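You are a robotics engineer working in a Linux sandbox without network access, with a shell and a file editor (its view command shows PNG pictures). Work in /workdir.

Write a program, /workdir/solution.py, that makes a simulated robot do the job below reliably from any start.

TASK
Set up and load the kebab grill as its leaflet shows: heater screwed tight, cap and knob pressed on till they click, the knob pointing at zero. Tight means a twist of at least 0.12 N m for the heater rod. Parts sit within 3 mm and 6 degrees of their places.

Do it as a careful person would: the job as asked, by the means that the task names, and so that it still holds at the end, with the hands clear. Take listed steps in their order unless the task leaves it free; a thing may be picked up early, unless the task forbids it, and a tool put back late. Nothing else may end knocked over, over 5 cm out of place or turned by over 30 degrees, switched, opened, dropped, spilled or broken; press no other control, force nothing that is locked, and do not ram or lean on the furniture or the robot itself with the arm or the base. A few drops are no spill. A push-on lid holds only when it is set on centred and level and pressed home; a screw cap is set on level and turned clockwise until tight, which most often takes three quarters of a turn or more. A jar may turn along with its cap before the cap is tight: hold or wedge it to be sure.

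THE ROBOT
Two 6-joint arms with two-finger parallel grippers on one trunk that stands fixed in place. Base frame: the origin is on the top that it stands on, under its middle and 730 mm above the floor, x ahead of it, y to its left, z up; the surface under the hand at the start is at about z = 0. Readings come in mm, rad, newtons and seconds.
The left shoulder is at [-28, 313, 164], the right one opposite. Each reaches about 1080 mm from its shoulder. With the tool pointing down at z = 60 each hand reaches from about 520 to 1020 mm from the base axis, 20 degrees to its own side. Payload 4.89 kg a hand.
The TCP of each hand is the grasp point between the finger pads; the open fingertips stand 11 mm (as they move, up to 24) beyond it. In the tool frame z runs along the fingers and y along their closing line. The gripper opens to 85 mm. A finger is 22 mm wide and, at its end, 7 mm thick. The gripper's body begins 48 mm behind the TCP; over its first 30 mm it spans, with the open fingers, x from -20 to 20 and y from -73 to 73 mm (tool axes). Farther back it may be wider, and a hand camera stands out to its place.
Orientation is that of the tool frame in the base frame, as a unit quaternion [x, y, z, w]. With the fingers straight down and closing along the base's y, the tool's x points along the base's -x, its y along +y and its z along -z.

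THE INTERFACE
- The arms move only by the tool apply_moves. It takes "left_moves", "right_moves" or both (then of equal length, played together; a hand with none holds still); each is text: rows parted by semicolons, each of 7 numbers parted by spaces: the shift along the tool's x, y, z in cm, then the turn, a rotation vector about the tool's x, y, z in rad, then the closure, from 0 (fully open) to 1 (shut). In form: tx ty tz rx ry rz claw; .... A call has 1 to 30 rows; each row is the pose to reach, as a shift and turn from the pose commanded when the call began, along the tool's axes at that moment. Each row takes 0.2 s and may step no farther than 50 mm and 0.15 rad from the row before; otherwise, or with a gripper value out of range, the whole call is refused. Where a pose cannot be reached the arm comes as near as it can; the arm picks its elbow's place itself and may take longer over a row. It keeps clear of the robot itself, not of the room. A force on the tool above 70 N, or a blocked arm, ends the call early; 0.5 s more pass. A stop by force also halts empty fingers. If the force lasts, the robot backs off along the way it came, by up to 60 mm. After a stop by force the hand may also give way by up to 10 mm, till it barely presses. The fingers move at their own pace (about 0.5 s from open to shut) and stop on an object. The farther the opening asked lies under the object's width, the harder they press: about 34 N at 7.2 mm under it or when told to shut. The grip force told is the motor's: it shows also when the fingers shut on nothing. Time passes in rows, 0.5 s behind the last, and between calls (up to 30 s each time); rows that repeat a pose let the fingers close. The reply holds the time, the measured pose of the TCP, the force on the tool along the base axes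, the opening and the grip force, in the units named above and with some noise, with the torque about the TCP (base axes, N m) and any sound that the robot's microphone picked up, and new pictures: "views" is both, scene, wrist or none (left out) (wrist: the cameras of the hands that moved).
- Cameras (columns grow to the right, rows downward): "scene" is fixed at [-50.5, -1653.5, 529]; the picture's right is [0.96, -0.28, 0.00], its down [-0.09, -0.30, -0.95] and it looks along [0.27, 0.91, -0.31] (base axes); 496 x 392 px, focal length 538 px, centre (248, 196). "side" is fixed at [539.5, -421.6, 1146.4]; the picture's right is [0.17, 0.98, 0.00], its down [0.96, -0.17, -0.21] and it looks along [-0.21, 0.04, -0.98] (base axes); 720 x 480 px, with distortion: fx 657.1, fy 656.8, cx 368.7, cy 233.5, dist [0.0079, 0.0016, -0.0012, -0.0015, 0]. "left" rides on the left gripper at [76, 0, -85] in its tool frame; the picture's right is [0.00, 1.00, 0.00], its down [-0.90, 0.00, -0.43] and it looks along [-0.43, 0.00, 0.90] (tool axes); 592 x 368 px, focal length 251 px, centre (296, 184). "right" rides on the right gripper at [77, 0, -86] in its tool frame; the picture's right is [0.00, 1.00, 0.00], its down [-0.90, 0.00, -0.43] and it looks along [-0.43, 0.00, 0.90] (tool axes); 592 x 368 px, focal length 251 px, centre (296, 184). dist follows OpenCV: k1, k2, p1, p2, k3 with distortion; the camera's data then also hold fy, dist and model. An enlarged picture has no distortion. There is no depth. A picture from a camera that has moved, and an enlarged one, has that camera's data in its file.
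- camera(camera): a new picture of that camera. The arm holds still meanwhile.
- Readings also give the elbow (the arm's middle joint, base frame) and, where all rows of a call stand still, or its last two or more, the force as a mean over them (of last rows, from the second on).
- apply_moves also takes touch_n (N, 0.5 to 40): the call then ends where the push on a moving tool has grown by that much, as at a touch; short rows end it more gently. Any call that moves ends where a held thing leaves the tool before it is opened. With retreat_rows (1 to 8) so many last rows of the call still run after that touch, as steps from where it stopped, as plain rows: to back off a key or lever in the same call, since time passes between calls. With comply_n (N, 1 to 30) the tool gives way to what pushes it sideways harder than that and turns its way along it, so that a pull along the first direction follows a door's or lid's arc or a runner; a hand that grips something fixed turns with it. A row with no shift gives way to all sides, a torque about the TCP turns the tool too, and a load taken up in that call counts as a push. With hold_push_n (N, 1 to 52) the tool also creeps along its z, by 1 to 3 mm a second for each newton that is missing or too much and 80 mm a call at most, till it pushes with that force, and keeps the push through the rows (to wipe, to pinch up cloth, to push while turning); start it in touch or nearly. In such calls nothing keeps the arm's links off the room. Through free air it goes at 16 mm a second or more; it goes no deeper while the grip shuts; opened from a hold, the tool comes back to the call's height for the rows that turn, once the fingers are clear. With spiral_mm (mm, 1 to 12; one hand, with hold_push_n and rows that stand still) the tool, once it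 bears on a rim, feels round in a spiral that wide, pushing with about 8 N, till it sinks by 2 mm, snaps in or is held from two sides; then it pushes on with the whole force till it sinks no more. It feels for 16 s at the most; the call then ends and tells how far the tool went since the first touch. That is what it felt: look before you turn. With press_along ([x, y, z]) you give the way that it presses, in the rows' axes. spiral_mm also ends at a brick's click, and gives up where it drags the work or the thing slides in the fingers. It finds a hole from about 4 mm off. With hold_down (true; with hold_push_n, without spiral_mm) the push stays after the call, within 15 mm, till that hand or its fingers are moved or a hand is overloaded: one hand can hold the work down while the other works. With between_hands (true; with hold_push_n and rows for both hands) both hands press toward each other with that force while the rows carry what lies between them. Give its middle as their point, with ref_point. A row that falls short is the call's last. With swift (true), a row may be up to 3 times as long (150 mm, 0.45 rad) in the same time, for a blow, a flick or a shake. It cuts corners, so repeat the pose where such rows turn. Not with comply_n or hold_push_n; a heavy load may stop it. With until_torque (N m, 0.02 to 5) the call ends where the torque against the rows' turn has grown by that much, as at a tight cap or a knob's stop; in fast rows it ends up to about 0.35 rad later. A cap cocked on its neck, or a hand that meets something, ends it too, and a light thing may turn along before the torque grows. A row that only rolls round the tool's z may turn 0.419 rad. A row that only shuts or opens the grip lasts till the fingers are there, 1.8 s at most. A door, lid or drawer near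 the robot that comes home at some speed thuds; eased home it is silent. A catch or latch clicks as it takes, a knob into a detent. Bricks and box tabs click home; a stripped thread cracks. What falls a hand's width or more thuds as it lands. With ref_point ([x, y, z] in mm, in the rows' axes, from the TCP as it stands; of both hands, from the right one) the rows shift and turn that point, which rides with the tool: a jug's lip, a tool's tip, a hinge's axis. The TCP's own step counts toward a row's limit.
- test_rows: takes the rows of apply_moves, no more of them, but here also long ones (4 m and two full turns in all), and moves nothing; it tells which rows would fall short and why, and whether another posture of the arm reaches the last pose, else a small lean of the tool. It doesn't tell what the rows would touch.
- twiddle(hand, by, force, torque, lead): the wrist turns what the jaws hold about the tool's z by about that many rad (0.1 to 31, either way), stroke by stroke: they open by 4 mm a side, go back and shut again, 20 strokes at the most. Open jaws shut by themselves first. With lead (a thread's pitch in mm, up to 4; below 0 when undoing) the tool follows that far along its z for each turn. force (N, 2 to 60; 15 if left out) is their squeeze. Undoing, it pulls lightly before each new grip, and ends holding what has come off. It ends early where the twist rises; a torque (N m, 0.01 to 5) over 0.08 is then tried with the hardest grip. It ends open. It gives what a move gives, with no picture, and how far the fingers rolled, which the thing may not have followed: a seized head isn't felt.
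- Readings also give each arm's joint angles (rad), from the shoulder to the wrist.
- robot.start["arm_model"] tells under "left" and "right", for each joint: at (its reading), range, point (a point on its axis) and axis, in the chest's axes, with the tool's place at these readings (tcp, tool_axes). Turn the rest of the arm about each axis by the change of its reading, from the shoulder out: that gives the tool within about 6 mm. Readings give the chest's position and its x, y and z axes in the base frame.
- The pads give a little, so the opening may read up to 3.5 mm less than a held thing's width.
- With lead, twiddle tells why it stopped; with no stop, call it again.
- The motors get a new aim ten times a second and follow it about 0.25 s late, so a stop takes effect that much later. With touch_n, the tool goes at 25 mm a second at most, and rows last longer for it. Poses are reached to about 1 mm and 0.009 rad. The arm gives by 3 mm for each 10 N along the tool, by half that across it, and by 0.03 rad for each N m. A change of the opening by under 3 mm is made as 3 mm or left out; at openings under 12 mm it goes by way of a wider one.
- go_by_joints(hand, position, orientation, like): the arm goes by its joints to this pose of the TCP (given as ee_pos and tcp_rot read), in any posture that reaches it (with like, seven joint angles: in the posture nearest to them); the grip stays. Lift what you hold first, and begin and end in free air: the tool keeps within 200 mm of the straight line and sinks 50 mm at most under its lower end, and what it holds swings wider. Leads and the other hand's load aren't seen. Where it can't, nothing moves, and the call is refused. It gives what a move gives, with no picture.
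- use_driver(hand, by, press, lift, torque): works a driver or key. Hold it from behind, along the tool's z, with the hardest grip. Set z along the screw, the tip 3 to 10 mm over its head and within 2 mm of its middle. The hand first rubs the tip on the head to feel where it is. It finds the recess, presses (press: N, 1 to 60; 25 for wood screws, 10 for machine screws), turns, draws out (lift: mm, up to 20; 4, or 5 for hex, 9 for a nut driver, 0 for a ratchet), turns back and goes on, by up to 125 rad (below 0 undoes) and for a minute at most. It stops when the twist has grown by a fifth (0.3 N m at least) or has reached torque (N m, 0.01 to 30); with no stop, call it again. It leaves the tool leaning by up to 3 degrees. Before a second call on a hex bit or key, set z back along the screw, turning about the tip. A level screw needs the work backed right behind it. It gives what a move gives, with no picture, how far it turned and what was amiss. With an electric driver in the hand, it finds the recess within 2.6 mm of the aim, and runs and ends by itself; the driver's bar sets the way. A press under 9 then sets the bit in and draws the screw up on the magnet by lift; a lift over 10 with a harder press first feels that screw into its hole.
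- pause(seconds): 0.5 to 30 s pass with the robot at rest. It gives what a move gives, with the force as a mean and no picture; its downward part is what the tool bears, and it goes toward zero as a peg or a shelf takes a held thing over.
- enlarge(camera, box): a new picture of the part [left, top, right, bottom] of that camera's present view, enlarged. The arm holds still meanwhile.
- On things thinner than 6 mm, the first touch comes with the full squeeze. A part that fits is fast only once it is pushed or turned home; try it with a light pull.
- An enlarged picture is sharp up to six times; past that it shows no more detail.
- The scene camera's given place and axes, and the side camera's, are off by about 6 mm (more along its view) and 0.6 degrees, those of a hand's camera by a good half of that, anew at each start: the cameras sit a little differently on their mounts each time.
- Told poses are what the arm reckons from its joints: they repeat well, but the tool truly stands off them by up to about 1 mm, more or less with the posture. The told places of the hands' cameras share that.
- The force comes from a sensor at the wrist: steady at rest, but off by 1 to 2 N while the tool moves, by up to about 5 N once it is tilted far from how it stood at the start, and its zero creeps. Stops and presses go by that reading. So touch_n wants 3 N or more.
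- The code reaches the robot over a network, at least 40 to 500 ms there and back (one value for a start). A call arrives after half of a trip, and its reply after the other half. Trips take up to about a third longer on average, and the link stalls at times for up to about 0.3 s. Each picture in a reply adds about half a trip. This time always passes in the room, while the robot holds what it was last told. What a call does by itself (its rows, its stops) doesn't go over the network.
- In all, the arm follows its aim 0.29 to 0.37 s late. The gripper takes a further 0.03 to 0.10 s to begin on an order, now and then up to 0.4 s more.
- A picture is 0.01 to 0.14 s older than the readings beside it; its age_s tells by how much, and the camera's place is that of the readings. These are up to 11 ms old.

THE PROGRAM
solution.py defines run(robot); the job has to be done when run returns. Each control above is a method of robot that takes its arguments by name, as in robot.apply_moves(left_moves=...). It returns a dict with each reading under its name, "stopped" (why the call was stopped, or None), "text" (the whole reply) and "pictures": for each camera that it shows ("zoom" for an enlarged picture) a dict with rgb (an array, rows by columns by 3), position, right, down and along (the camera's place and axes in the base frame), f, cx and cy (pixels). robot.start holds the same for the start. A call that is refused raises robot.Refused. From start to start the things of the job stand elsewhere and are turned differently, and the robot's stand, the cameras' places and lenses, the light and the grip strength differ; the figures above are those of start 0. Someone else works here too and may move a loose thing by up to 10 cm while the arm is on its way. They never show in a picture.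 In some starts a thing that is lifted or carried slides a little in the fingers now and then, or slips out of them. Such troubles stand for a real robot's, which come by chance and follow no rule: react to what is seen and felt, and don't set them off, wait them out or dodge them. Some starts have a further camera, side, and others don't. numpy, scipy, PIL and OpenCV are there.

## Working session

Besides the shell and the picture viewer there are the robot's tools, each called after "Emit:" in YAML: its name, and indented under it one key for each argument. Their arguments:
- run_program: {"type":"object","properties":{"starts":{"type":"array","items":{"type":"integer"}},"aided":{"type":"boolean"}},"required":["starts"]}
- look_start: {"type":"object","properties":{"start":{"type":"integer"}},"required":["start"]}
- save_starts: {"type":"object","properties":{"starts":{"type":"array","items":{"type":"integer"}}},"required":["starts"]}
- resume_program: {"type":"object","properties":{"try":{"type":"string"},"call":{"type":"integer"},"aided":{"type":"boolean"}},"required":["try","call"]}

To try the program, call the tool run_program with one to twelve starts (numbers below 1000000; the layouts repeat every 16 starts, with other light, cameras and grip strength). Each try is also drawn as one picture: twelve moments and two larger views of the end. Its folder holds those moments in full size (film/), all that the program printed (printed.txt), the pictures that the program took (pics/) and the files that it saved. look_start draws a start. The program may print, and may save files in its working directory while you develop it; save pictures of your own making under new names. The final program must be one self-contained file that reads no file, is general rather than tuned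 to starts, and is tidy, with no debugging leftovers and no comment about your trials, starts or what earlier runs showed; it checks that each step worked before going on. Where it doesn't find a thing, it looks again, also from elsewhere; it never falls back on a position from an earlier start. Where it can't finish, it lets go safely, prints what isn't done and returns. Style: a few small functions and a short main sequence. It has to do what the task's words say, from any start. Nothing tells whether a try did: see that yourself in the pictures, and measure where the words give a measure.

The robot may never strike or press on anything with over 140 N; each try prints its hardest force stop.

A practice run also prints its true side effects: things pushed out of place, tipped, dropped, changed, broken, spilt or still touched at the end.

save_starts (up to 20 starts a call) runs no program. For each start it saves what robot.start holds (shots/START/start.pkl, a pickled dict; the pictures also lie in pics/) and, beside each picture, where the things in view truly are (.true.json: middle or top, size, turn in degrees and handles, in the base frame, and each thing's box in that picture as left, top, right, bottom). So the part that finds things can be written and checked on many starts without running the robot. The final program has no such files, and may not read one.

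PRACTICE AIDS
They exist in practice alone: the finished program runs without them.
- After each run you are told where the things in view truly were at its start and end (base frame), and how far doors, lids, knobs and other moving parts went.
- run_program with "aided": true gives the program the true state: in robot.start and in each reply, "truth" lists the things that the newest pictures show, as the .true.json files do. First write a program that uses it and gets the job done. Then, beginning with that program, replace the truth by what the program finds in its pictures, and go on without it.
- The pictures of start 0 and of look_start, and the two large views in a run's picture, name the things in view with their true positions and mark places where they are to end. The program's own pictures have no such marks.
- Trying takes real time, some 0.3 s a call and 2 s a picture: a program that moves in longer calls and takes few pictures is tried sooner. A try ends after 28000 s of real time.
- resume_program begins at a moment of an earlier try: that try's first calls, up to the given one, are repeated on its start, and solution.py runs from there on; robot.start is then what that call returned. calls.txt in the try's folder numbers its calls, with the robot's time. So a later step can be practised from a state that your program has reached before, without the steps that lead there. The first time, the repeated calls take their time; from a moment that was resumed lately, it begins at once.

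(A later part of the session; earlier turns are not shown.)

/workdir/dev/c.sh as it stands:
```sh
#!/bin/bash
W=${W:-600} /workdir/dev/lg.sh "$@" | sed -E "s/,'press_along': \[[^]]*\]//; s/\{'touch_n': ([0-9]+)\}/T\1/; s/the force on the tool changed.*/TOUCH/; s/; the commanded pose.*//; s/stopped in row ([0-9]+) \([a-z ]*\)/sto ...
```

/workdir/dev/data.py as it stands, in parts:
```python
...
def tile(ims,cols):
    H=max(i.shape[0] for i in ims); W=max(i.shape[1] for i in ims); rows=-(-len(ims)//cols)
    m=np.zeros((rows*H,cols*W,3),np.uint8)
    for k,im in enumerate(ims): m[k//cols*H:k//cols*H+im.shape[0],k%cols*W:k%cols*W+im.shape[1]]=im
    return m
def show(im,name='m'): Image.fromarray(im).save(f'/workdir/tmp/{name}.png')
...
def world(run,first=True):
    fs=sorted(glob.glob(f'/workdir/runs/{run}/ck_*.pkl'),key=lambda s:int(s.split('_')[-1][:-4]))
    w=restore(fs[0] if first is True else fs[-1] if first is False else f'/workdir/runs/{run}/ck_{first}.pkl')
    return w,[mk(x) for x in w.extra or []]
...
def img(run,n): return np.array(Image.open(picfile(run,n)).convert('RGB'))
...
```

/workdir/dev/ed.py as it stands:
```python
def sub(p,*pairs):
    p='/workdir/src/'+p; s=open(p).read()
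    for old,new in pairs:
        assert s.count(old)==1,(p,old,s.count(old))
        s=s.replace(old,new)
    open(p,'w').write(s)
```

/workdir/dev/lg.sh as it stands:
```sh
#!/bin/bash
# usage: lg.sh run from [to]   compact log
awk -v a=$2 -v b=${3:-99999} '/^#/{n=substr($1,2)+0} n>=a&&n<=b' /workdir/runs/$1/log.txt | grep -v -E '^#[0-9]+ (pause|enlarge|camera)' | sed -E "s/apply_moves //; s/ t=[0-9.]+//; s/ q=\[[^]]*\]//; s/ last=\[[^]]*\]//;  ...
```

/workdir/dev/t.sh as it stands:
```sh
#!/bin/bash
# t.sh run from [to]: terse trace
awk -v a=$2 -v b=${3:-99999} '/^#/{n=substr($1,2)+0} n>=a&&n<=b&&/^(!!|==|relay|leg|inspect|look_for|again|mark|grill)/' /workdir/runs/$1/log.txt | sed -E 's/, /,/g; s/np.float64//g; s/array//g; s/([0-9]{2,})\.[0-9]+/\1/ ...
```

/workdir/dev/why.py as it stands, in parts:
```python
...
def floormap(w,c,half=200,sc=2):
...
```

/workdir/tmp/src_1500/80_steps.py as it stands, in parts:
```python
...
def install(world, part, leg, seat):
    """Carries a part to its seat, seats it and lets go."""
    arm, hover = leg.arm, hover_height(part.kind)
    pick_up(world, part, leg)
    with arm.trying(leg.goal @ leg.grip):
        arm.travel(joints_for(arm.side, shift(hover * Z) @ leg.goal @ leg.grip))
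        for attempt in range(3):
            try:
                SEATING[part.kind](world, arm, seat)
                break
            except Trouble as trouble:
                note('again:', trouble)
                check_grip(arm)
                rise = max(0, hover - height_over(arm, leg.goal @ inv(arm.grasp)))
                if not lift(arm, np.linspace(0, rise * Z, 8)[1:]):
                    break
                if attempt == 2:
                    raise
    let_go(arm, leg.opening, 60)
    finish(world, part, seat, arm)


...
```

```bash
cd /workdir/dev; cat data.py | head -80; ls ../runs/052_start138/pics | sed -n '1,5p'; ls ../runs/052_start138/pics | awk -F_ '$1>=815 && $1<=890' | grep png | tr '\n' ' '
```

```text
import sys,glob,pickle,json,time; sys.path.insert(0,'/workdir/dev')
from lib import *
from PIL import Image
np.set_printoptions(precision=2,suppress=True,linewidth=160)
def mk(d):
    v=View.__new__(View); v.__dict__.update(d); v.cache={}; return v
def survey_views(s):
    f=sorted(glob.glob(f'/workdir/runs/01[01]_start{s}/views.pkl'))[-1]
    d=pickle.load(open(f,'rb'))
    return {k:([mk(x) for x in v] if k=='first' else (v[0],[mk(x) for x in v[1]])) for k,v in d.items()}
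def truth(s):
    th={}
    for f in glob.glob(f'/workdir/shots/{s}/pics/*.true.json'):
        for t in json.load(open(f))['things']: th[(t['name'],tuple(t['centre']))]=t
    return list(th.values())
def tile(ims,cols):
    H=max(i.shape[0] for i in ims); W=max(i.shape[1] for i in ims); rows=-(-len(ims)//cols)
    m=np.zeros((rows*H,cols*W,3),np.uint8)
    for k,im in enumerate(ims): m[k//cols*H:k//cols*H+im.shape[0],k%cols*W:k%cols*W+im.shape[1]]=im
    return m
def show(im,name='m'): Image.fromarray(im).save(f'/workdir/tmp/{name}.png')
def overlay(view,parts,scale=1,color=(0,255,255),paints=False,dens=2):
    im=cv2.resize(view.rgb,None,fx=scale,fy=scale,interpolation=cv2.INTER_CUBIC)
    for p in parts:
        m=p.kind.marks(apply(inv(p.T),at(view.T)[None])[0],dens)
        uv=((view.project(apply(p.T,m[:,:3]))+0.5)*scale).astype(int)
        for (u,v),c in zip(uv,m[:,7]):
            if 0<=u<im.shape[1] and 0<=v<im.shape[0] and (c<0 or paints): im[v,u]=color if c<0 else (255,255,0)
    return im
def tiltof(T): return round(float(np.degrees(np.arccos(np.clip(T[2,2],-1,1)))))
def f(x,n=0): return np.round(np.asarray(x,float),n).astype(int if n==0 else float).tolist()
def load(run):
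    d=pickle.load(open(f'/workdir/runs/{run}/views.pkl','rb'))
    return {k:([mk(x) for x in v] if isinstance(v,list) else v) for k,v in d.items()}
def _hide(self,parts):
    if not hasattr(self,'robot'):
        self.base=self.hidden.copy(); self.robot=np.zeros((0,4))
    _h(self,parts)
    if hasattr(self,'base'): self.hidden|=self.base
_h=View.hide; View.hide=_hide
exec(open('/workdir/dev/ck.py').read())
def world(run,first=True):
    fs=sorted(glob.glob(f'/workdir/runs/{run}/ck_*.pkl'),key=lambda s:int(s.split('_')[-1][:-4]))
    w=restore(fs[0] if first is True else fs[-1] if first is False else f'/workdir/runs/{run}/ck_{first}.pkl')
    return w,[mk(x) for x in w.extra or []]
def pic(run,n,w,side,opening=85):
    fn=glob.glob(f'/workdir/runs/{run}/pics/{n:03d}_*.png')[0]; j=json.load(open(fn[:-4]+'.json'))
    j['rgb']=np.array(Image.open(fn).convert('RGB')); arm=getattr(w,side)
    v=View(j,arm,np.zeros((0,4))); v.tool=v.told@inv(CAMERA); h=hand_spheres(opening)
    v.robot=np.c_[apply(v.tool,h[:,:3]),h[:,3]]; v.hide(()); return v
import re
def picfile(run,n):
    calls=[int(m[1]) for l in open(f'/workdir/runs/{run}/log.txt') if (m:=re.match(r'#(\d+) (enlarge|camera)',l))]
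    fs=sorted(glob.glob(f'/workdir/runs/{run}/pics/*.png'),key=lambda s:int(s.split('/')[-1].split('_')[0]))
    fs=fs[len(fs)-len(calls):]
    return next(x for c,x in zip(calls,fs) if c>=n)
def img(run,n): return np.array(Image.open(picfile(run,n)).convert('RGB'))
def pic(run,n,w,side,opening=85):
    fn=picfile(run,n); j=json.load(open(fn[:-4]+'.json'))
    j['rgb']=img(run,n); arm=getattr(w,side)
    v=View(j,arm,np.zeros((0,4))); v.tool=v.told@inv(CAMERA); h=hand_spheres(opening)
    v.robot=np.c_[apply(v.tool,h[:,:3]),h[:,3]]; v.hide(()); return v
def before(run,n):
    ns=sorted(int(s.split('_')[-1][:-4]) for s in glob.glob(f'/workdir/runs/{run}/ck_*.pkl'))
    return world(run,max(k for k in ns if k<n))[0]
def qat(run,n):
    l=next(l for l in open(f'/workdir/runs/{run}/log.txt') if l.startswith(f'#{n} ')); return np.array(eval(re.search(r' q=(\[[^]]*\])',l)[1]))
000_left.json
000_left.png
000_right.json
000_right.png
000_scene.json
818_zoom.png 837_zoom.png 840_zoom.png 849_zoom.png 862_zoom.png 867_zoom.png 875_zoom.png 881_zoom.png 884_zoom.png 888_zoom.png 
```

```bash
cd /workdir/dev; cat > _a.py <<'E'
from data import *
r='052_start138'
show(tile([img(r,n) for n in (821,828,845,868,877,884)],2))
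E
python3 _a.py
```

```text
(no output)
```

View /workdir/tmp/m.png

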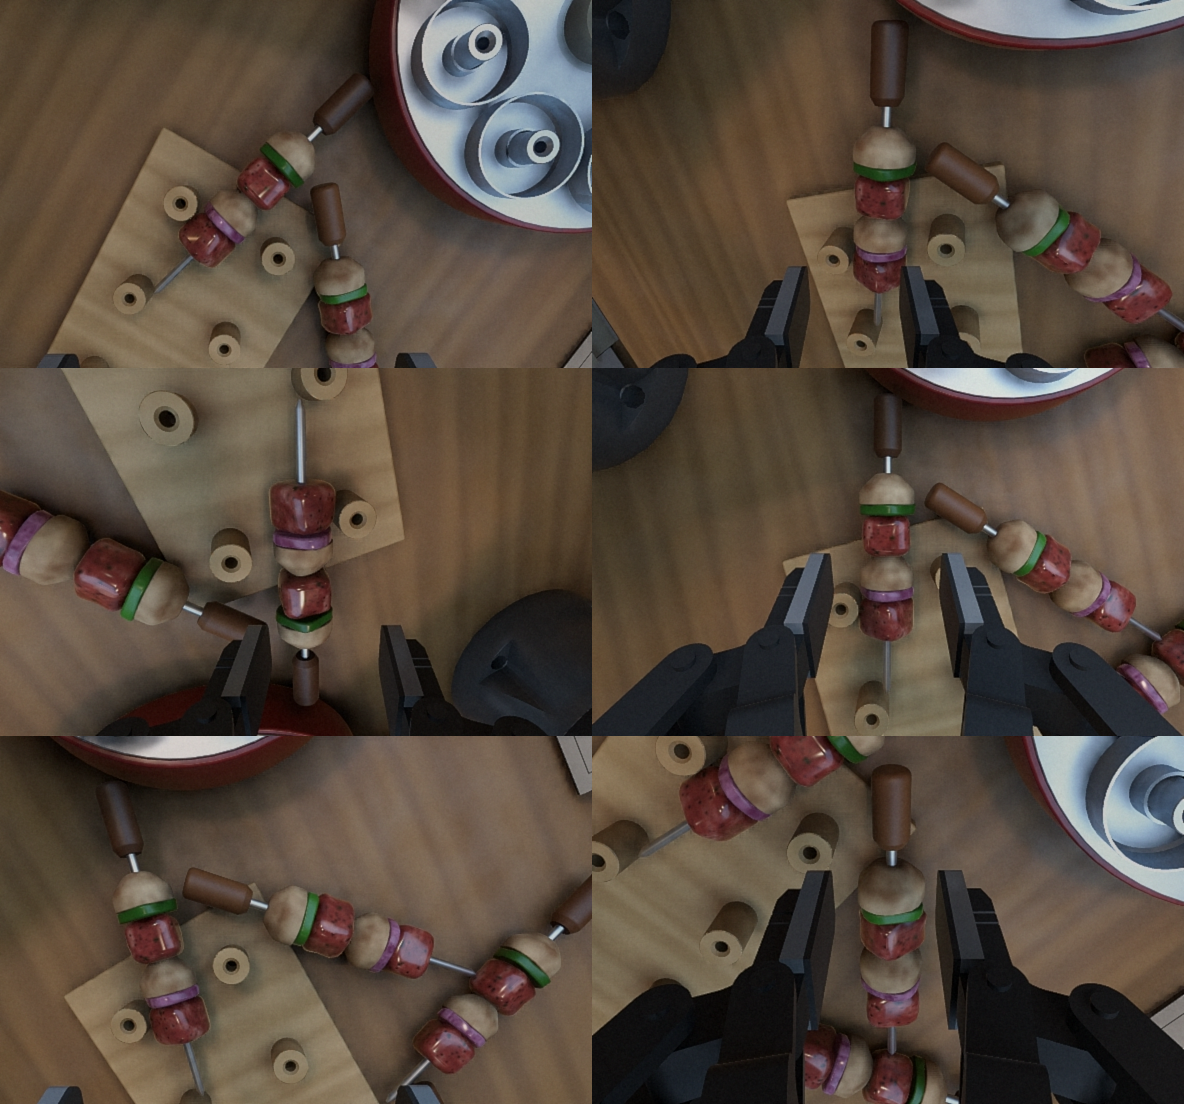

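```bash
cd /workdir/dev; cat why.py; W=3000 ./t.sh 052_start138 660 816; W=3000 ./t.sh 052_start138 1000 1400
```

```text
from data import *
def why(w,part,holds=slice(None),T=None,top=RISE,arms=None,n=4):
    hs=holds if isinstance(holds,list) else HANDLING[part.kind].holds[holds]; g=grips_of(hs); g_styles=np.vstack([h.styles() for h in hs]); T=part.T if T is None else T
    for arm in arms or w.arms:
        tools=g.tools(T); rises=np.r_[0,10,np.linspace(20,top,int(top/35)+1)]
        reach=shift(np.outer(fingertip(g.widths)-fingertip(g.openings),Z))
        q=joints_for(arm.side,raised(tools,rises[:,None,None])@reach[:,None])
        low,high=arm.yaw_range(arm.yaw_towards(w.grill.middle),w.solids())
        down=(tools[...,2,2]<0.1)&(np.abs(tools[...,2,1])<0.55)
        ik=down&(np.abs(np.diff(q,axis=0)).max((0,3))<0.5); yaw=ik&(low<q[0,...,0])&(q[0,...,0]<high)
        print(arm.side,'down',down.sum(),'ik',ik.sum(),'yaw',yaw.sum(),f([low,high],2))
        srcs={'self':lambda p:np.full(p.shape[:-1],1e3),'table':lambda p:p[...,2].copy(),'floor':w.floor.distance,'room':w.room.distance,
              'other':lambda p:cylinder_distance(p,arm.other.cylinders(arm.other.resting())),'mast':lambda p:cylinder_distance(p,MAST)}
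        for i,p in enumerate(w.parts):
            if norm(p.middle-at(T))<500: srcs[f'{p.kind.name}{i}'+('*' if p is part else '')]=(lambda s:lambda x:cylinder_distance(x,s))(p.solids())
        rows=[]
        S,K=np.nonzero(yaw); D=w.obstacles(arm); c=[arm.gaps(q[:,s,k],D,g.openings[s])[0].min() for s,k in zip(S,K)]
        for s,k in [(S[i],K[i]) for i in np.argsort(c)[::-1][:n]]:
            r={name:arm.gaps(q[:,s,k],d,g.openings[s])[0] for name,d in srcs.items()}
            bad={name:(round(float(v.min()),1),int(v.min(0).argmin())) for name,v in r.items() if v.min()<1.5 and (name=='self' or v.min()<r['self'].min())}
            rows.append((min(v.min() for v in r.values()),f(axis_of(tools[s,k]),2),f(g_styles[s,:5]*[1,57.3,1,1,1]),bad))
        for r in sorted(rows,key=lambda r:-r[0])[:n]: print('   ',round(r[0],1),*r[1:])
def floormap(w,c,half=200,sc=2):
    g=grid(np.arange(half,-half,-1/sc),np.arange(half,-half,-1/sc)); P=np.c_[g+c[:2],np.zeros(len(g))]; n=2*half*sc
    h=ndimage.map_coordinates(w.ground,((P[:,:2]-w.CORNER)/4).T,order=0).reshape(n,n); r=w.room.height(P).reshape(n,n)
    im=cv2.applyColorMap(np.uint8(np.clip((np.nan_to_num(h)+5)*4,0,255)),cv2.COLORMAP_TURBO)[...,::-1].copy(); im[np.isnan(h)]=60
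    im[r>0]=(im[r>0]*0.5+np.minimum(r[r>0],250)[:,None]*[0.5,0,0.5]).astype(np.uint8)
    for p in w.parts:
        for s in p.solids():
            a,b=[tuple(((half-(x[:2]-c[:2]))*sc)[::-1].astype(int).tolist()) for x in (s[:3],s[3:6])]
            if p.upright: cv2.circle(im,a,int(s[6]*sc),(255,255,255),1)
            else:
                d=unit(np.cross(s[3:6]-s[:3],Z))*s[6]
                cv2.polylines(im,[np.array([((half-(x[:2]-c[:2]))*sc)[::-1] for x in (s[:3]+d,s[3:6]+d,s[3:6]-d,s[:3]-d)]).astype(np.int32)],True,(255,255,255),1)
    return im
def near(w,c): return min(w.parts[1:],key=lambda p:norm((p.middle-np.r_[c,0][:3])[:2]))
== cup 0 673 1600;i sk [24,-622,14] [0.8,0.5,0] 0.4;INF;!! 684 no way to move the sk;== sk 8 684 1626;grill 0.5 [-2.4,1.9,0] -1.6;i sk [137,-643,14] [-0.2,-0.9,0] 0.3;INF;relay 8.4 right [-0.8,-0.2,-0.4] [627,-174,14] [-0.8,0.5,0];i sk [631,-172,14] [-0.8,0.4,0] 0.3;leg 3.2 right [-0.6,0,-0.7] 30;!! 731 the sk is not in the hand;== sk 8 731 1725;grill 0.5 [0,-0.7,0] 0;look_for sk [552,-130,0];inspect? sk [614,-169,16] 0.2 [614,-168,14] 0.3;i sk [24,-622,14] [0.8,0.5,0] 0.4;INF;relay 22 right [-0.8,-0.2,0.4] [429,49,14] [-1,0,0];i sk [430,47,14] [-1,0,0] 0.3;leg 6.2 left [-0.6,-0.1,-0.7] 30;== sk 7 816 1907;

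i sk [516,-8.8,14] [-1,0,0] 0.3;leg 5.3 right [-0.6,0.1,-0.7] 30;== sk 4 1040 2428;i sk [94,-932,14] [0.8,0.5,0] 0.4;INF;relay 17 right [-0.9,-0.2,0] [507,-715,14] [-0.8,-0.5,0];i sk [503,-712,14] [-0.8,-0.5,0] 0.4;leg 4.7 right [-0.6,0,-0.7] 30;== sk 3 1098 2544;i sk [614,-168,14] [-0.8,0.5,0] 0.2;leg 3.7 right [-0.6,0,-0.7] 30;== sk 2 1135 2620;i sk [202,-679,24] [0.2,0.9,0] 0.4;INF;relay 25 right [-0.9,-0.2,0] [490,79,14] [0,-1,0];!! 1160 the sk is not in the hand;== sk 2 1160 2668;grill 0.5 [-0.1,-0.4,0] -0.1;look_for sk [223,-591,0];inspect? sk [202,-680,23] 0.3 [202,-679,24] 0.3;i sk [202,-679,24] [0.2,0.9,0] 0.3;INF;!! 1185 no way to move the sk;== sk 2 1185 2708;grill 0.5 [-0.1,-0.2,0] -0.1;i sk [202,-680,24] [0.2,0.9,0] 0.4;INF;relay 22 right [-0.9,-0.2,0] [477,64,14] [-0.8,-0.5,0];!! 1201 the fingers met something beside the sk;== sk 2 1201 2746;grill 0.5 [-0.2,-0.1,0] -0.1;i sk [202,-679,24] [0.2,0.9,0] 0.3;INF;relay 31 right [-0.9,-0.2,0] [597,-85,14] [-0.8,-0.5,0];!! 1226 the fingers met something beside the sk;== sk 2 1226 2791;grill 0.5 [-0.4,-0.3,0] -0.1;i sk [378,-699,11] [-0.6,0.7,0.1] 0.4;INF;relay 12 right [-1,0,0] [627,-144,14] [-0.8,0.5,0];i sk [624,-147,14] [-0.8,0.5,0] 0.3;leg 4 right [-0.6,0,-0.7] 30;!! 1277 the right arm was held up: stopped in row 9 (right hand): the held thing left the tool; the commanded pose is now the measured one;== sk 2 1277 2897;grill 0.5 [-0.3,-0.8,0] 0;look_for sk [472,-199,0];inspect? sk [570,-232,8.7] 0.2 [569,-234,14] 0.2;i sk [568,-234,14] [0.1,0.9,0] 0.3;INF;relay 8.9 right [-0.9,0.2,0] [507,-84,14] [-0.8,0.5,0];i sk [502,-90,14] [-0.8,0.5,0] 0.3;leg 5.2 right [-0.6,0,-0.7] 30;== sk 1 1356 3050;i sk [201,-680,24] [0.2,0.9,0] 0.4;INF;relay 32 right [-0.9,-0.2,0] [417,95,14] [-0.8,-0.5,0];!! 1377 the fingers met something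 beside the sk;== sk 1 1377 3093;grill 0.5 [0.1,-1.2,0] 0.6;i sk [202,-679,24] [0.2,0.9,0] 0.3;INF;relay 33 right [-0.9,-0.2,0] [460,49,14] [0,-1,0];
```

```bash
cd /workdir/dev; cat > _a.py <<'E'
from why import *
r='052_start138'
ims=[]
for n in (816,831,870,1201):
    w,_=world(r,n); ims.append(floormap(w,np.array([230,-620.]),130,2))
show(tile(ims,2))
E
python3 _a.py; W=2500 C=170 ./c.sh 052_start138 1140 1162;  W=2500 C=170 ./c.sh 052_start138 1385 1412
```

```text
#1140 right  rows=4 p=[207.9,-368.7,435.4] F=[1.0,1.1,-0.4] M=[-0.17,0.16,-0.05] o=85.1 g=0.1
#1143 right  rows=20 p=[267.7,-594.5,227.8] F=[0.9,1.0,0.0] M=[-0.16,0.22,0.05] o=85.1 g=0.0
#1144 right  rows=4 p=[268.1,-594.4,178.4] F=[0.7,0.9,0.0] M=[-0.16,0.16,0.05] o=85.1 g=0.1
#1147 right  rows=4 p=[318.1,-566.1,159.9] F=[0.1,0.8,0.2] M=[-0.16,0.08,0.01] o=85.1 g=0.1
  rest 0.36 0.36 10.62 [0.26,0.97,0.0]
inspect skewer [202.72,-679.51,24.6] [0.26,0.97,0.0] 0.4 moved 0.89
leg inf left [0.64,0.0,-0.77] 30.0
relay 25.3 right [-0.97,-0.26,-0.0] [490.0,79.25,14.6] [-0.0,-1.0,0.0]
#1150 right  rows=1 p=[317.9,-566.3,160.1] F=[0.0,0.7,0.2] M=[-0.15,0.07,0.01] o=35.6 g=0.1
#1151 right  rows=13 p=[361.3,-580.0,167.9] F=[0.5,1.6,-0.2] M=[-0.24,0.13,0.01] o=35.6 g=0.0
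#1152 right  rows=13 p=[240.9,-579.1,126.8] F=[0.4,1.0,0.2] M=[-0.18,0.12,0.04] o=35.6 g=0.2
#1153 right  rows=3 p=[239.0,-584.9,118.4] F=[0.6,0.8,0.2] M=[-0.14,0.17,0.04] o=35.6 g=0.2
check skewer 0.26 [0.89,1.25,0.0]
#1156 right T6 rows=12 p=[240.8,-583.8,63.1] F=[0.3,0.8,0.0] M=[-0.17,0.12,0.03] o=35.6 g=0.1
#1157 right T4 rows=11 p=[233.6,-581.9,42.9] F=[0.6,1.1,0.6] M=[-0.23,0.13,0.05] o=35.6 g=0.1
#1158 right  rows=1 p=[233.6,-582.0,42.9] F=[0.6,1.1,0.4] M=[-0.22,0.13,0.05] o=31.7 g=0.1
#1159 right  rows=1 p=[233.6,-582.0,43.1] F=[0.4,1.1,1.1] M=[-0.21,0.14,0.06] o=28.1 g=13.9
#1160 right T10 rows=3 p=[230.9,-581.7,54.8] F=[1.0,1.3,-0.4] M=[-0.22,0.17,0.03] o=28.4 g=0.9
!! 1160 the skewer is not in the hand
== skewer 2 1160 2668
#1161 right  rows=1 p=[230.8,-581.6,54.5] F=[0.5,1.1,-0.1] M=[-0.21,0.17,0.02] o=38.3 g=0.1
#1162 right  rows=7 p=[236.4,-582.8,129.9] F=[0.7,1.3,-0.4] M=[-0.21,0.17,0.02] o=38.3 g=0.1
#1387 right  rows=4 p=[287.1,-631.5,439.7] F=[0.8,0.4,-0.3] M=[-0.05,0.2,-0.03] o=85.1 g=0.0
#1390 right  rows=11 p=[291.1,-610.6,164.9] F=[0.6,0.7,-0.5] M=[-0.11,0.18,0.02] o=85.1 g=0.2
#1393 right  rows=4 p=[261.0,-561.2,180.6] F=[0.7,0.5,-0.2] M=[-0.07,0.18,0.02] o=85.1 g=0.0
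  rest 0.33 0.33 9.67 [0.24,0.97,-0.01]
inspect skewer [202.51,-679.79,24.6] [0.24,0.97,0.0] 0.37 moved 1.44
leg inf left [0.64,0.0,-0.77] 30.0
relay 33.95 right [-0.97,-0.26,-0.0] [460.0,49.63,14.6] [-0.0,-1.0,0.0]
#1396 right  rows=1 p=[261.1,-561.0,181.5] F=[0.9,0.2,0.1] M=[-0.05,0.19,0.01] o=41.2 g=0.1
#1397 right  rows=5 p=[235.6,-584.9,118.0] F=[0.7,0.9,-0.3] M=[-0.13,0.19,0.06] o=41.2 g=0.1
#1398 right  rows=7 p=[238.6,-572.3,114.8] F=[0.5,0.5,0.0] M=[-0.09,0.15,0.01] o=41.2 g=0.1
check skewer 0.26 [0.11,0.63,0.0]
#1401 right T6 rows=11 p=[239.2,-572.3,59.9] F=[0.9,0.4,-0.1] M=[-0.06,0.2,0.02] o=41.2 g=0.1
#1402 right T4 rows=11 p=[234.2,-570.0,40.0] F=[0.7,0.5,0.0] M=[-0.1,0.16,0.02] o=41.2 g=0.0
#1403 right  rows=1 p=[234.2,-570.1,40.0] F=[0.4,0.7,0.0] M=[-0.13,0.13,0.02] o=35.3 g=0.1
#1404 right  rows=1 p=[234.2,-570.1,39.9] F=[0.6,0.8,0.0] M=[-0.14,0.14,0.02] o=32.4 g=0.0
#1405 right  rows=1 p=[234.3,-570.0,40.0] F=[0.6,0.7,0.2] M=[-0.12,0.14,0.02] o=28.1 g=15.4
#1406 right T10 rows=3 p=[233.8,-569.7,52.0] F=[0.3,0.5,-1.4] M=[-0.07,0.14,-0.02] o=28.1 g=15.2
#1407 right  rows=5 p=[233.8,-569.8,115.3] F=[0.2,0.7,-0.9] M=[-0.1,0.12,0.03] o=28.1 g=15.6
#1408 right  rows=19 p=[426.6,-625.9,265.5] F=[0.7,0.3,-1.6] M=[-0.11,0.12,-0.06] o=28.1 g=16.1
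#1409 right  rows=12 p=[497.7,-501.1,449.1] F=[0.8,1.5,-1.9] M=[-0.2,0.05,-0.16] o=28.1 g=15.3
#1410 right  rows=19 p=[352.1,-40.7,447.6] F=[0.6,1.2,-1.2] M=[-0.08,0.1,-0.04] o=28.1 g=15.4
#1411 right  rows=24 p=[460.2,-62.6,105.8] F=[0.3,0.7,-0.3] M=[-0.11,0.11,0.01] o=28.1 g=15.1
#1412 right T5 rows=12 p=[460.1,-64.1,48.3] F=[0.5,0.9,-0.9] M=[-0.16,0.11,-0.01] o=28.1 g=15.4
```

View /workdir/tmp/m.png

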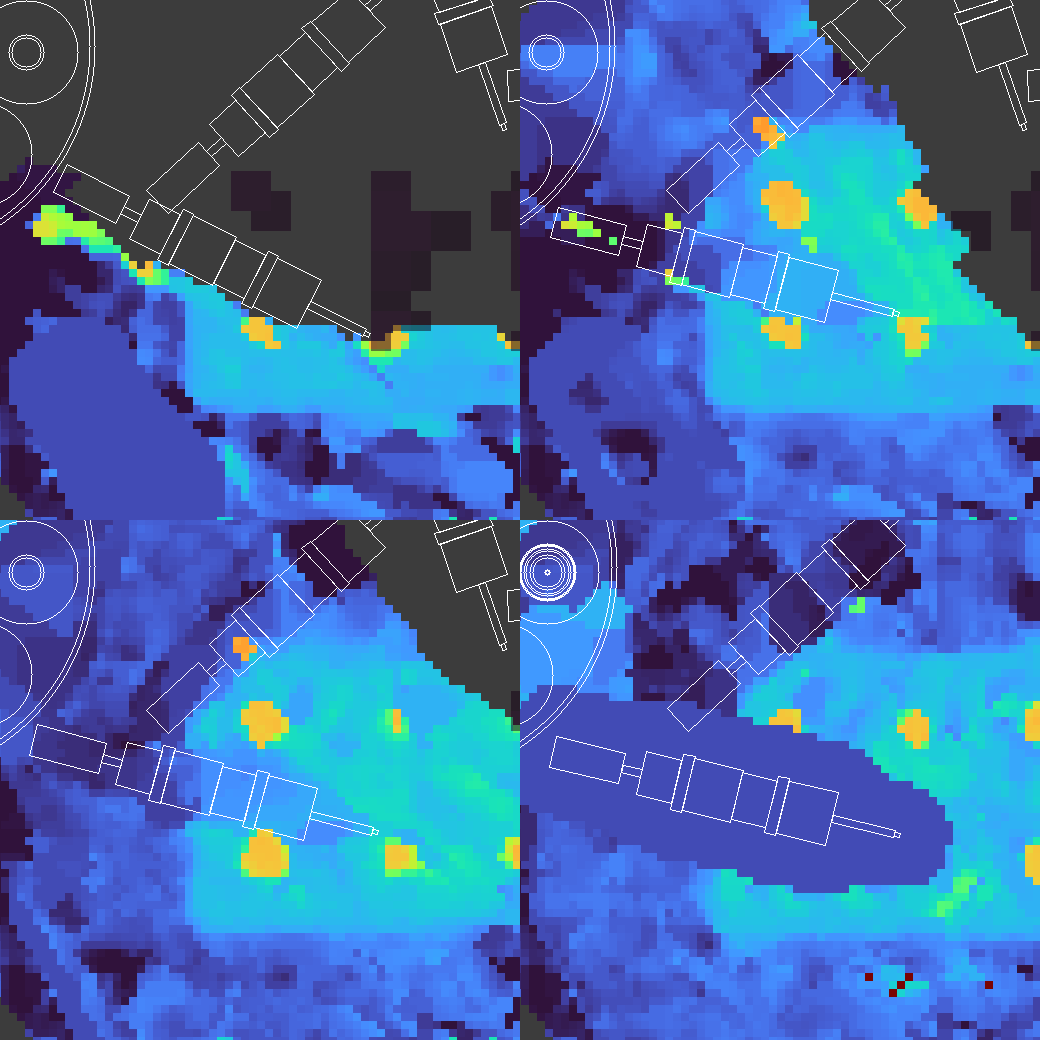

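```bash
cd /workdir/dev; cp -r ../src ../tmp/src_1630; cat > _a.py <<'E'
from ed import sub
sub('80_steps.py',("""    except Trouble as trouble:
        print(f'Stopped: {trouble}.')""","""    except Exception as error:
        print(f'Stopped: {error}.')"""))
E
python3 _a.py; python3 final.py /workdir/solution.py; cd ..; python3 -m pyflakes solution.py 2>&1 | head; tail -42 solution.py; grep -nE "open\(|pickle|truth|print\(" solution.py
```

```text
2023 lines
python3.13: No module named pyflakes
        with suppress(Trouble):
            if arm.held:
                lower(arm, arm.T, at(arm.T)[2])
                let_go(arm, arm.width + 10)
            arm.rest()


def find_tube(world, views):
    """Checks the likeliest sightings of the tube from close by, as much else looks like clear glass from afar."""
    box = usual_box(world, TUBE)
    verify(world, detect(TUBE, views, box, world.parts, 5, world.credit))
    look_for(world, TUBE, [np.r_[np.mean(box, 0), 0]], 12)


def get_ready(world):
    """Raises the hands, measures their strength, surveys the table (twice if need be) and makes sure of the tube."""
    for arm in world.arms:
        arm.glide(shift(100 * Z) @ arm.T, 30)
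        arm.grip(0)
        arm.strength = arm.read('gripper_force')
        arm.grip(85)
    yaws = [arm.q[0] for arm in world.arms]
    try:
        views = survey(world, yaws)
    except Trouble:
        views = survey(world, yaws)
    find_tube(world, views)


def run(robot):
    world = World(robot)
    try:
        get_ready(world)
        make_room(world)
        for kind in HANDLING:
            fill(world, kind)
    except Exception as error:
        print(f'Stopped: {error}.')
    stand_clear(world)
    missing = {kind.name: world.missing(kind) + len(world.loose(kind)) for kind in HANDLING}
    missing = ', '.join(f'{count} x {name}' for name, count in missing.items() if count)
    print(f'Not in place: {missing}.' if missing else 'The grill is set up and loaded.')
2018:        print(f'Stopped: {error}.')
2022:    print(f'Not in place: {missing}.' if missing else 'The grill is set up and loaded.')
```

Emit:
run_program:
  starts: [143,156,160,168,154,147]

```text
start 143: the program ran to its end; ended at 2236 s after 983 calls; force stops 0; side effects: none; picture: runs/053_start143/film.png
truly, at the start (base frame, mm): grill base middle [303.0, -296.0, 38.0], turned -89.0 degrees; drip cup middle [83.0, -185.0, 9.0], turned -78.0 degrees; lamb skewer middle [407.0, -591.0, 15.0], turned 81.0 degrees; drip cup middle [269.0, -109.0, 19.0], turned 171.0 degrees; lamb skewer middle [344.0, -522.0, 32.0], turned -2.0 degrees; drip cup middle [131.0, 15.0, 9.0], turned -151.0 degrees; lamb skewer middle [405.0, -639.0, 15.0], turned 61.0 degrees; drip cup middle [515.0, -24.0, 9.0], turned 2.0 degrees; lamb skewer middle [164.0, -661.0, 15.0], turned -50.0 degrees; drip cup middle [87.0, 126.0, 9.0], turned 44.0 degrees; lamb skewer middle [431.0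, -557.0, 15.0], turned 84.0 degrees; drip cup middle [252.0, 22.0, 19.0], turned -2.0 degrees; lamb skewer middle [315.0, -735.0, 21.0], turned -148.0 degrees; drip cup middle [237.0, 89.0, 19.0], turned 90.0 degrees; lamb skewer middle [375.0, -743.0, 15.0], turned -3.0 degrees; drip cup middle [421.0, 179.0, 9.0], turned 161.0 degrees
truly, at the end (base frame, mm): grill base middle [303.0, -293.0, 38.0], turned -91.0 degrees; drip cup middle [404.0, -321.0, 59.0], turned -91.0 degrees; lamb skewer middle [310.0, -358.0, 139.0], turned 45.0 degrees; drip cup middle [404.0, -265.0, 59.0], turned 39.0 degrees; lamb skewer middle [404.0, -318.0, 139.0], turned -88.0 degrees; drip cup middle [308.0, -225.0, 59.0], turned -121.0 degrees; lamb skewer middle [270.0, -260.0, 139.0], turned 81.0 degrees; drip cup middle [365.0, -225.0, 59.0], turned -61.0 degrees; lamb skewer middle [368.0, -228.0, 139.0], turned 59.0 degrees; drip cup middle [268.0, -321.0, 59.0], turned -166.0 degrees; lamb skewer middle [365.0, -365.0, 139.0], turned -94.0 degrees; drip cup middle [363.0, -361.0, 59.0], turned -46.0 degrees; lamb skewer middle [407.0, -262.0, 139.0], turned 15.0 degrees; drip cup middle [308.0, -361.0, 59.0], turned 62.0 degrees; lamb skewer middle [263.0, -323.0, 139.0], turned 147.0 degrees; drip cup middle [268.0, -264.0, 59.0], turned -44.0 degrees
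The grill is set up and loaded.

start 156: the program ran to its end; ended at 2556 s after 1140 calls; force stops 0; side effects: none; picture: runs/053_start156/film.png
truly, at the start (base frame, mm): grill base middle [342.0, 5.0, 38.0], turned -90.0 degrees; drip cup middle [268.0, 370.0, 19.0], turned -60.0 degrees; lamb skewer middle [100.0, -240.0, 15.0], turned 115.0 degrees; drip cup middle [313.0, 175.0, 19.0], turned 90.0 degrees; lamb skewer middle [382.0, -269.0, 15.0], turned 20.0 degrees; drip cup middle [237.0, 246.0, 19.0], turned 90.0 degrees; lamb skewer middle [352.0, -434.0, 15.0], turned -80.0 degrees; drip cup middle [74.0, 103.0, 9.0], turned -130.0 degrees; lamb skewer middle [162.0, -260.0, 15.0], turned 141.0 degrees; drip cup middle [156.0, 281.0, 9.0], turned 143.0 degrees; lamb skewer middle [392.0, -205.0, 15.0], turned -161.0 degrees; drip cup middle [620.0, 307.0, 9.0], turned -179.0 degrees; lamb skewer middle [171.0, -181.0, 20.0], turned -68.0 degrees; drip cup middle [47.0, 257.0, 9.0], turned -154.0 degrees; lamb skewer middle [467.0, -83.0, 15.0], turned -28.0 degrees; drip cup middle [471.0, 472.0, 9.0], turned -10.0 degrees
truly, at the end (base frame, mm): grill base middle [344.0, 5.0, 38.0], turned -93.0 degrees; drip cup middle [346.0, -63.0, 59.0], turned -93.0 degrees; lamb skewer middle [304.0, -23.0, 139.0], turned 31.0 degrees; drip cup middle [444.0, -27.0, 59.0], turned -88.0 degrees; lamb skewer middle [401.0, -62.0, 139.0], turned -35.0 degrees; drip cup middle [446.0, 29.0, 59.0], turned -150.0 degrees; lamb skewer middle [344.0, -59.0, 139.0], turned 133.0 degrees; drip cup middle [402.0, -66.0, 59.0], turned 145.0 degrees; lamb skewer middle [310.0, 31.0, 139.0], turned -165.0 degrees; drip cup middle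 [408.0, 71.0, 59.0], turned -59.0 degrees; lamb skewer middle [443.0, -24.0, 139.0], turned 102.0 degrees; drip cup middle [308.0, -22.0, 59.0], turned 170.0 degrees; lamb skewer middle [350.0, 77.0, 139.0], turned 66.0 degrees; drip cup middle [310.0, 34.0, 59.0], turned -170.0 degrees; lamb skewer middle [405.0, 72.0, 139.0], turned -99.0 degrees; drip cup middle [351.0, 73.0, 59.0], turned 179.0 degrees
The grill is set up and loaded.

start 160: the program ran to its end; ended at 2909 s after 1069 calls; force stops 0; side effects: none; picture: runs/053_start160/film.png
truly, at the start (base frame, mm): grill base middle [332.0, -430.0, 38.0], turned -92.0 degrees; drip cup middle [240.0, -243.0, 19.0], turned 90.0 degrees; lamb skewer middle [145.0, -754.0, 17.0], turned 135.0 degrees; drip cup middle [481.0, 47.0, 9.0], turned 11.0 degrees; lamb skewer middle [357.0, -692.0, 16.0], turned -149.0 degrees; drip cup middle [41.0, -205.0, 9.0], turned 142.0 degrees; lamb skewer middle [224.0, -494.0, 35.0], turned -116.0 degrees; drip cup middle [320.0, -188.0, 19.0], turned -97.0 degrees; lamb skewer middle [253.0, -531.0, 40.0], turned 6.0 degrees; drip cup middle [240.0, -101.0, 19.0], turned 90.0 degrees; lamb skewer middle [168.0, -674.0, 22.0], turned 126.0 degrees; drip cup middle [316.0, -101.0, 19.0], turned 90.0 degrees; lamb skewer middle [473.0, -597.0, 15.0], turned -34.0 degrees; drip cup middle [155.0, -206.0, 9.0], turned 5.0 degrees; lamb skewer middle [143.0, -564.0, 15.0], turned 25.0 degrees; drip cup middle [218.0, -24.0, 19.0], turned -119.0 degrees
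truly, at the end (base frame, mm): grill base middle [333.0, -430.0, 38.0], turned -92.0 degrees; drip cup middle [432.0, -462.0, 59.0], turned 30.0 degrees; lamb skewer middle [431.0, -403.0, 139.0], turned -3.0 degrees; drip cup middle [298.0, -400.0, 59.0], turned -121.0 degrees; lamb skewer middle [338.0, -366.0, 139.0], turned 12.0 degrees; drip cup middle [340.0, -362.0, 59.0], turned -108.0 degrees; lamb skewer middle [299.0, -396.0, 139.0], turned 164.0 degrees; drip cup middle [434.0, -406.0, 59.0], turned -172.0 degrees; lamb skewer middle [300.0, -455.0, 139.0], turned -140.0 degrees; drip cup middle [335.0, -498.0, 59.0], turned 166.0 degrees; lamb skewer middle [334.0, -503.0, 139.0], turned -24.0 degrees; drip cup middle [396.0, -364.0, 59.0], turned -26.0 degrees; lamb skewer middle [437.0, -461.0, 139.0], turned -68.0 degrees; drip cup middle [391.0, -500.0, 59.0], turned 142.0 degrees; lamb skewer middle [394.0, -498.0, 139.0], turned 147.0 degrees; drip cup middle [296.0, -457.0, 59.0], turned -12.0 degrees
The grill is set up and loaded.

start 168: the program ran to its end; ended at 4754 s after 1963 calls; force stops 0; side effects: none; picture: runs/053_start168/film.png
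truly, at the start (base frame, mm): grill base middle [292.0, -445.0, 38.0], turned -90.0 degrees; drip cup middle [103.0, -239.0, 9.0], turned 168.0 degrees; lamb skewer middle [389.0, -619.0, 15.0], turned 105.0 degrees; drip cup middle [277.0, -281.0, 19.0], turned 131.0 degrees; lamb skewer middle [322.0, -673.0, 21.0], turned 94.0 degrees; drip cup middle [180.0, -184.0, 19.0], turned 87.0 degrees; lamb skewer middle [122.0, -681.0, 15.0], turned 160.0 degrees; drip cup middle [263.0, -204.0, 19.0], turned 90.0 degrees; lamb skewer middle [318.0, -609.0, 21.0], turned -90.0 degrees; drip cup middle [47.0, -129.0, 9.0], turned -80.0 degrees; lamb skewer middle [351.0, -770.0, 15.0], turned -10.0 degrees; drip cup middle [262.0, -78.0, 19.0], turned 152.0 degrees; lamb skewer middle [228.0, -773.0, 42.0], turned 145.0 degrees; drip cup middle [187.0, -61.0, 19.0], turned 90.0 degrees; lamb skewer middle [104.0, -539.0, 15.0], turned 81.0 degrees; drip cup middle [367.0, 36.0, 9.0], turned -140.0 degrees
truly, at the end (base frame, mm): grill base middle [313.0, -424.0, 38.0], turned -114.0 degrees; drip cup middle [341.0, -511.0, 59.0], turned 73.0 degrees; lamb skewer middle [286.0, -487.0, 139.0], turned 21.0 degrees; drip cup middle [417.0, -439.0, 59.0], turned 81.0 degrees; lamb skewer middle [293.0, -379.0, 139.0], turned 5.0 degrees; drip cup middle [397.0, -386.0, 59.0], turned 87.0 degrees; lamb skewer middle [418.0, -437.0, 139.0], turned 6.0 degrees; drip cup middle [394.0, -491.0, 59.0], turned -118.0 degrees; lamb skewer middle [398.0, -384.0, 139.0], turned -103.0 degrees; drip cup middle [292.0, -382.0, 59.0], turned 5.0 degrees; lamb skewer middle [344.0, -365.0, 139.0], turned 5.0 degrees; drip cup middle [346.0, -363.0, 59.0], turned 22.0 degrees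; lamb skewer middle [344.0, -509.0, 139.0], turned 120.0 degrees; drip cup middle [289.0, -488.0, 59.0], turned -124.0 degrees; lamb skewer middle [396.0, -487.0, 139.0], turned 141.0 degrees; drip cup middle [269.0, -435.0, 59.0], turned 36.0 degrees
Stopped: no free way for the right arm.
Not in place: 1 x skewer, 1 x knob.

start 154: the program ran to its end; ended at 2867 s after 1309 calls; force stops 0; side effects: none; picture: runs/053_start154/film.png
truly, at the start (base frame, mm): grill base middle [293.0, -445.0, 38.0], turned -90.0 degrees; drip cup middle [19.0, -282.0, 9.0], turned 70.0 degrees; lamb skewer middle [100.0, -572.0, 15.0], turned 123.0 degrees; drip cup middle [206.0, -278.0, 19.0], turned -162.0 degrees; lamb skewer middle [139.0, -822.0, 22.0], turned 131.0 degrees; drip cup middle [270.0, -32.0, 19.0], turned 38.0 degrees; lamb skewer middle [118.0, -730.0, 15.0], turned -13.0 degrees; drip cup middle [420.0, -3.0, 9.0], turned 93.0 degrees; lamb skewer middle [319.0, -632.0, 21.0], turned -137.0 degrees; drip cup middle [84.0, -99.0, 9.0], turned -10.0 degrees; lamb skewer middle [233.0, -596.0, 38.0], turned 141.0 degrees; drip cup middle [277.0, -163.0, 19.0], turned 36.0 degrees; lamb skewer middle [381.0, -713.0, 15.0], turned 109.0 degrees; drip cup middle [172.0, -10.0, 14.0], turned -178.0 degrees; lamb skewer middle [173.0, -886.0, 16.0], turned 120.0 degrees; drip cup middle [282.0, -294.0, 19.0], turned -98.0 degrees
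truly, at the end (base frame, mm): grill base middle [322.0, -425.0, 38.0], turned -126.0 degrees; drip cup middle [365.0, -372.0, 59.0], turned 98.0 degrees; lamb skewer middle [424.0, -460.0, 139.0], turned -12.0 degrees; drip cup middle [387.0, -507.0, 59.0], turned 17.0 degrees; lamb skewer middle [313.0, -380.0, 139.0], turned -12.0 degrees; drip cup middle [332.0, -516.0, 59.0], turned 95.0 degrees; lamb skewer middle [412.0, -408.0, 139.0], turned 10.0 degrees; drip cup middle [309.0, -381.0, 59.0], turned -73.0 degrees; lamb skewer middle [286.0, -487.0, 139.0], turned 159.0 degrees; drip cup middle [286.0, -483.0, 59.0], turned -101.0 degrees; lamb skewer middle [388.0, -503.0, 139.0], turned 72.0 degrees; drip cup middle [410.0, -405.0, 59.0], turned -51.0 degrees; lamb skewer middle [367.0, -376.0, 139.0], turned -6.0 degrees; drip cup middle [277.0, -427.0, 59.0], turned -170.0 degrees; lamb skewer middle [330.0, -520.0, 139.0], turned 25.0 degrees; drip cup middle [420.0, -461.0, 59.0], turned -126.0 degrees
The grill is set up and loaded.

start 147: the program ran to its end; ended at 2595 s after 1104 calls; force stops 0; side effects: none; picture: runs/053_start147/film.png
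truly, at the start (base frame, mm): grill base middle [342.0, -495.0, 38.0], turned -90.0 degrees; drip cup middle [237.0, -325.0, 19.0], turned 90.0 degrees; lamb skewer middle [165.0, -597.0, 16.0], turned 65.0 degrees; drip cup middle [313.0, -325.0, 19.0], turned 90.0 degrees; lamb skewer middle [482.0, -733.0, 15.0], turned -18.0 degrees; drip cup middle [94.0, -279.0, 9.0], turned -2.0 degrees; lamb skewer middle [153.0, -748.0, 15.0], turned -66.0 degrees; drip cup middle [328.0, -233.0, 19.0], turned -152.0 degrees; lamb skewer middle [307.0, -764.0, 25.0], turned -91.0 degrees; drip cup middle [227.0, -196.0, 19.0], turned -97.0 degrees; lamb skewer middle [200.0, -936.0, 16.0], turned 121.0 degrees; drip cup middle [62.0, -164.0, 9.0], turned -47.0 degrees; lamb skewer middle [373.0, -709.0, 21.0], turned -96.0 degrees; drip cup middle [307.0, -119.0, 19.0], turned -96.0 degrees; lamb skewer middle [166.0, -539.0, 15.0], turned -111.0 degrees; drip cup middle [403.0, -16.0, 9.0], turned 111.0 degrees
truly, at the end (base frame, mm): grill base middle [344.0, -481.0, 38.0], turned -112.0 degrees; drip cup middle [448.0, -492.0, 59.0], turned 95.0 degrees; lamb skewer middle [305.0, -493.0, 139.0], turned -52.0 degrees; drip cup middle [427.0, -545.0, 59.0], turned -82.0 degrees; lamb skewer middle [425.0, -547.0, 139.0], turned 21.0 degrees; drip cup middle [374.0, -419.0, 59.0], turned 53.0 degrees; lamb skewer middle [320.0, -549.0, 139.0], turned -7.0 degrees; drip cup middle [376.0, -566.0, 59.0], turned -22.0 degrees; lamb skewer middle [380.0, -567.0, 139.0], turned 127.0 degrees; drip cup middle [427.0, -440.0, 59.0], turned -112.0 degrees; lamb skewer middle [325.0, -440.0, 139.0], turned 135.0 degrees; drip cup middle [321.0, -441.0, 59.0], turned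 159.0 degrees; lamb skewer middle [427.0, -444.0, 139.0], turned 8.0 degrees; drip cup middle [323.0, -546.0, 59.0], turned -7.0 degrees; lamb skewer middle [451.0, -496.0, 139.0], turned 44.0 degrees; drip cup middle [300.0, -494.0, 59.0], turned 75.0 degrees
The grill is set up and loaded.
```

View /workdir/runs/053_start168/film.png

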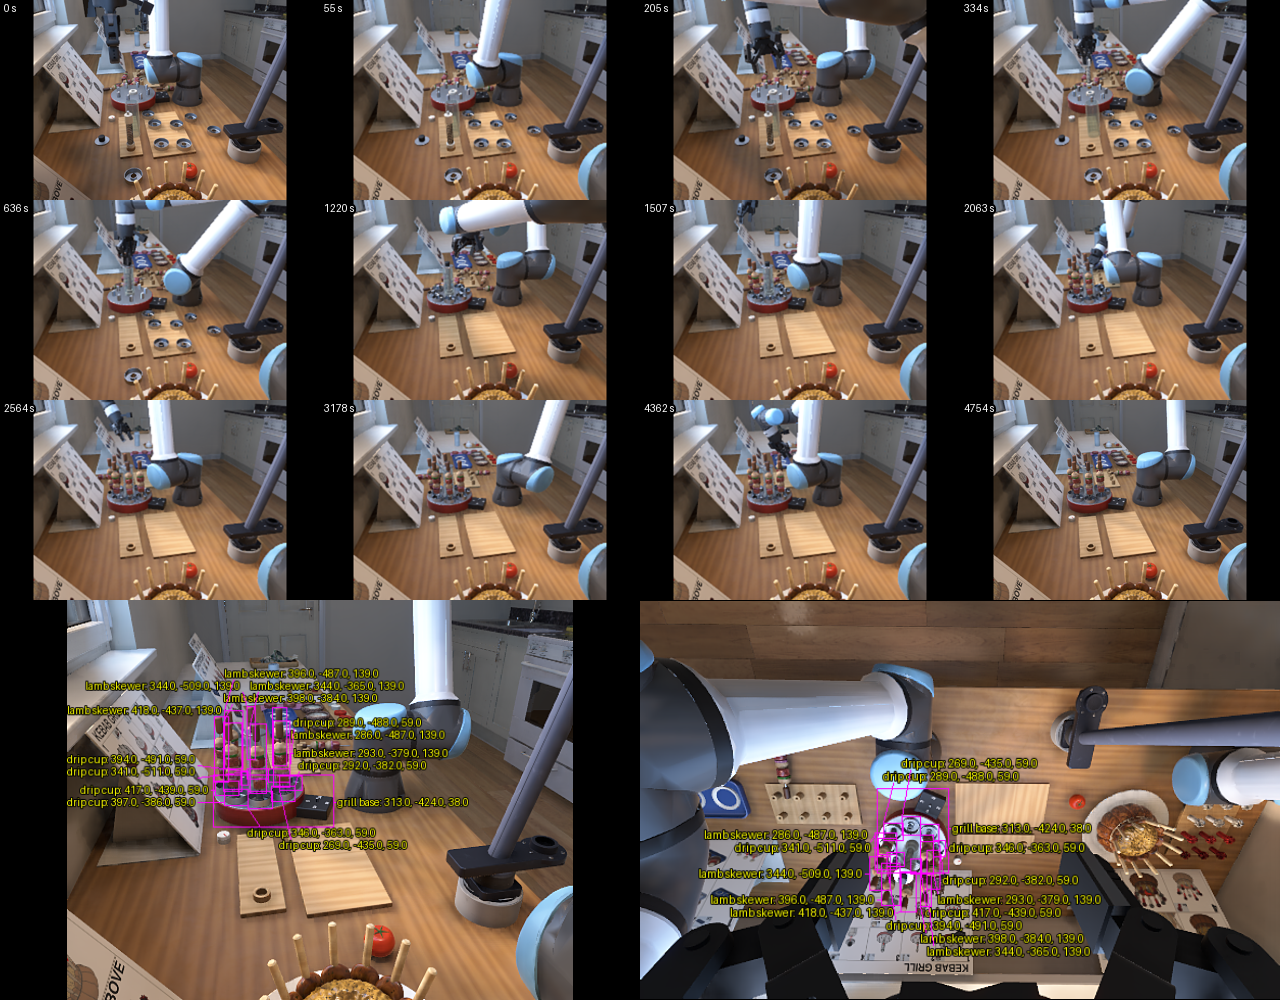

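```bash
cd /workdir/runs/053_start168; ls; wc calls.txt; tail -5 calls.txt | cut -c1-300; ls pics | tail -6; ls film
```

```text
calls.txt
film
film.png
pics
printed.txt
solution.py
 1963  7852 45194 calls.txt
1959 4734.1 s apply_moves
1960 4735.2 s pause
1961 4735.3 s enlarge
1962 4749.3 s apply_moves
1963 4753.6 s apply_moves
992_zoom.json
992_zoom.png
995_zoom.json
995_zoom.png
999_zoom.json
999_zoom.png
00_0s.png
01_55s.png
02_205s.png
03_334s.png
04_636s.png
05_1220s.png
06_1507s.png
07_2063s.png
08_2564s.png
09_3178s.png
10_4362s.png
11_4754s.png
```

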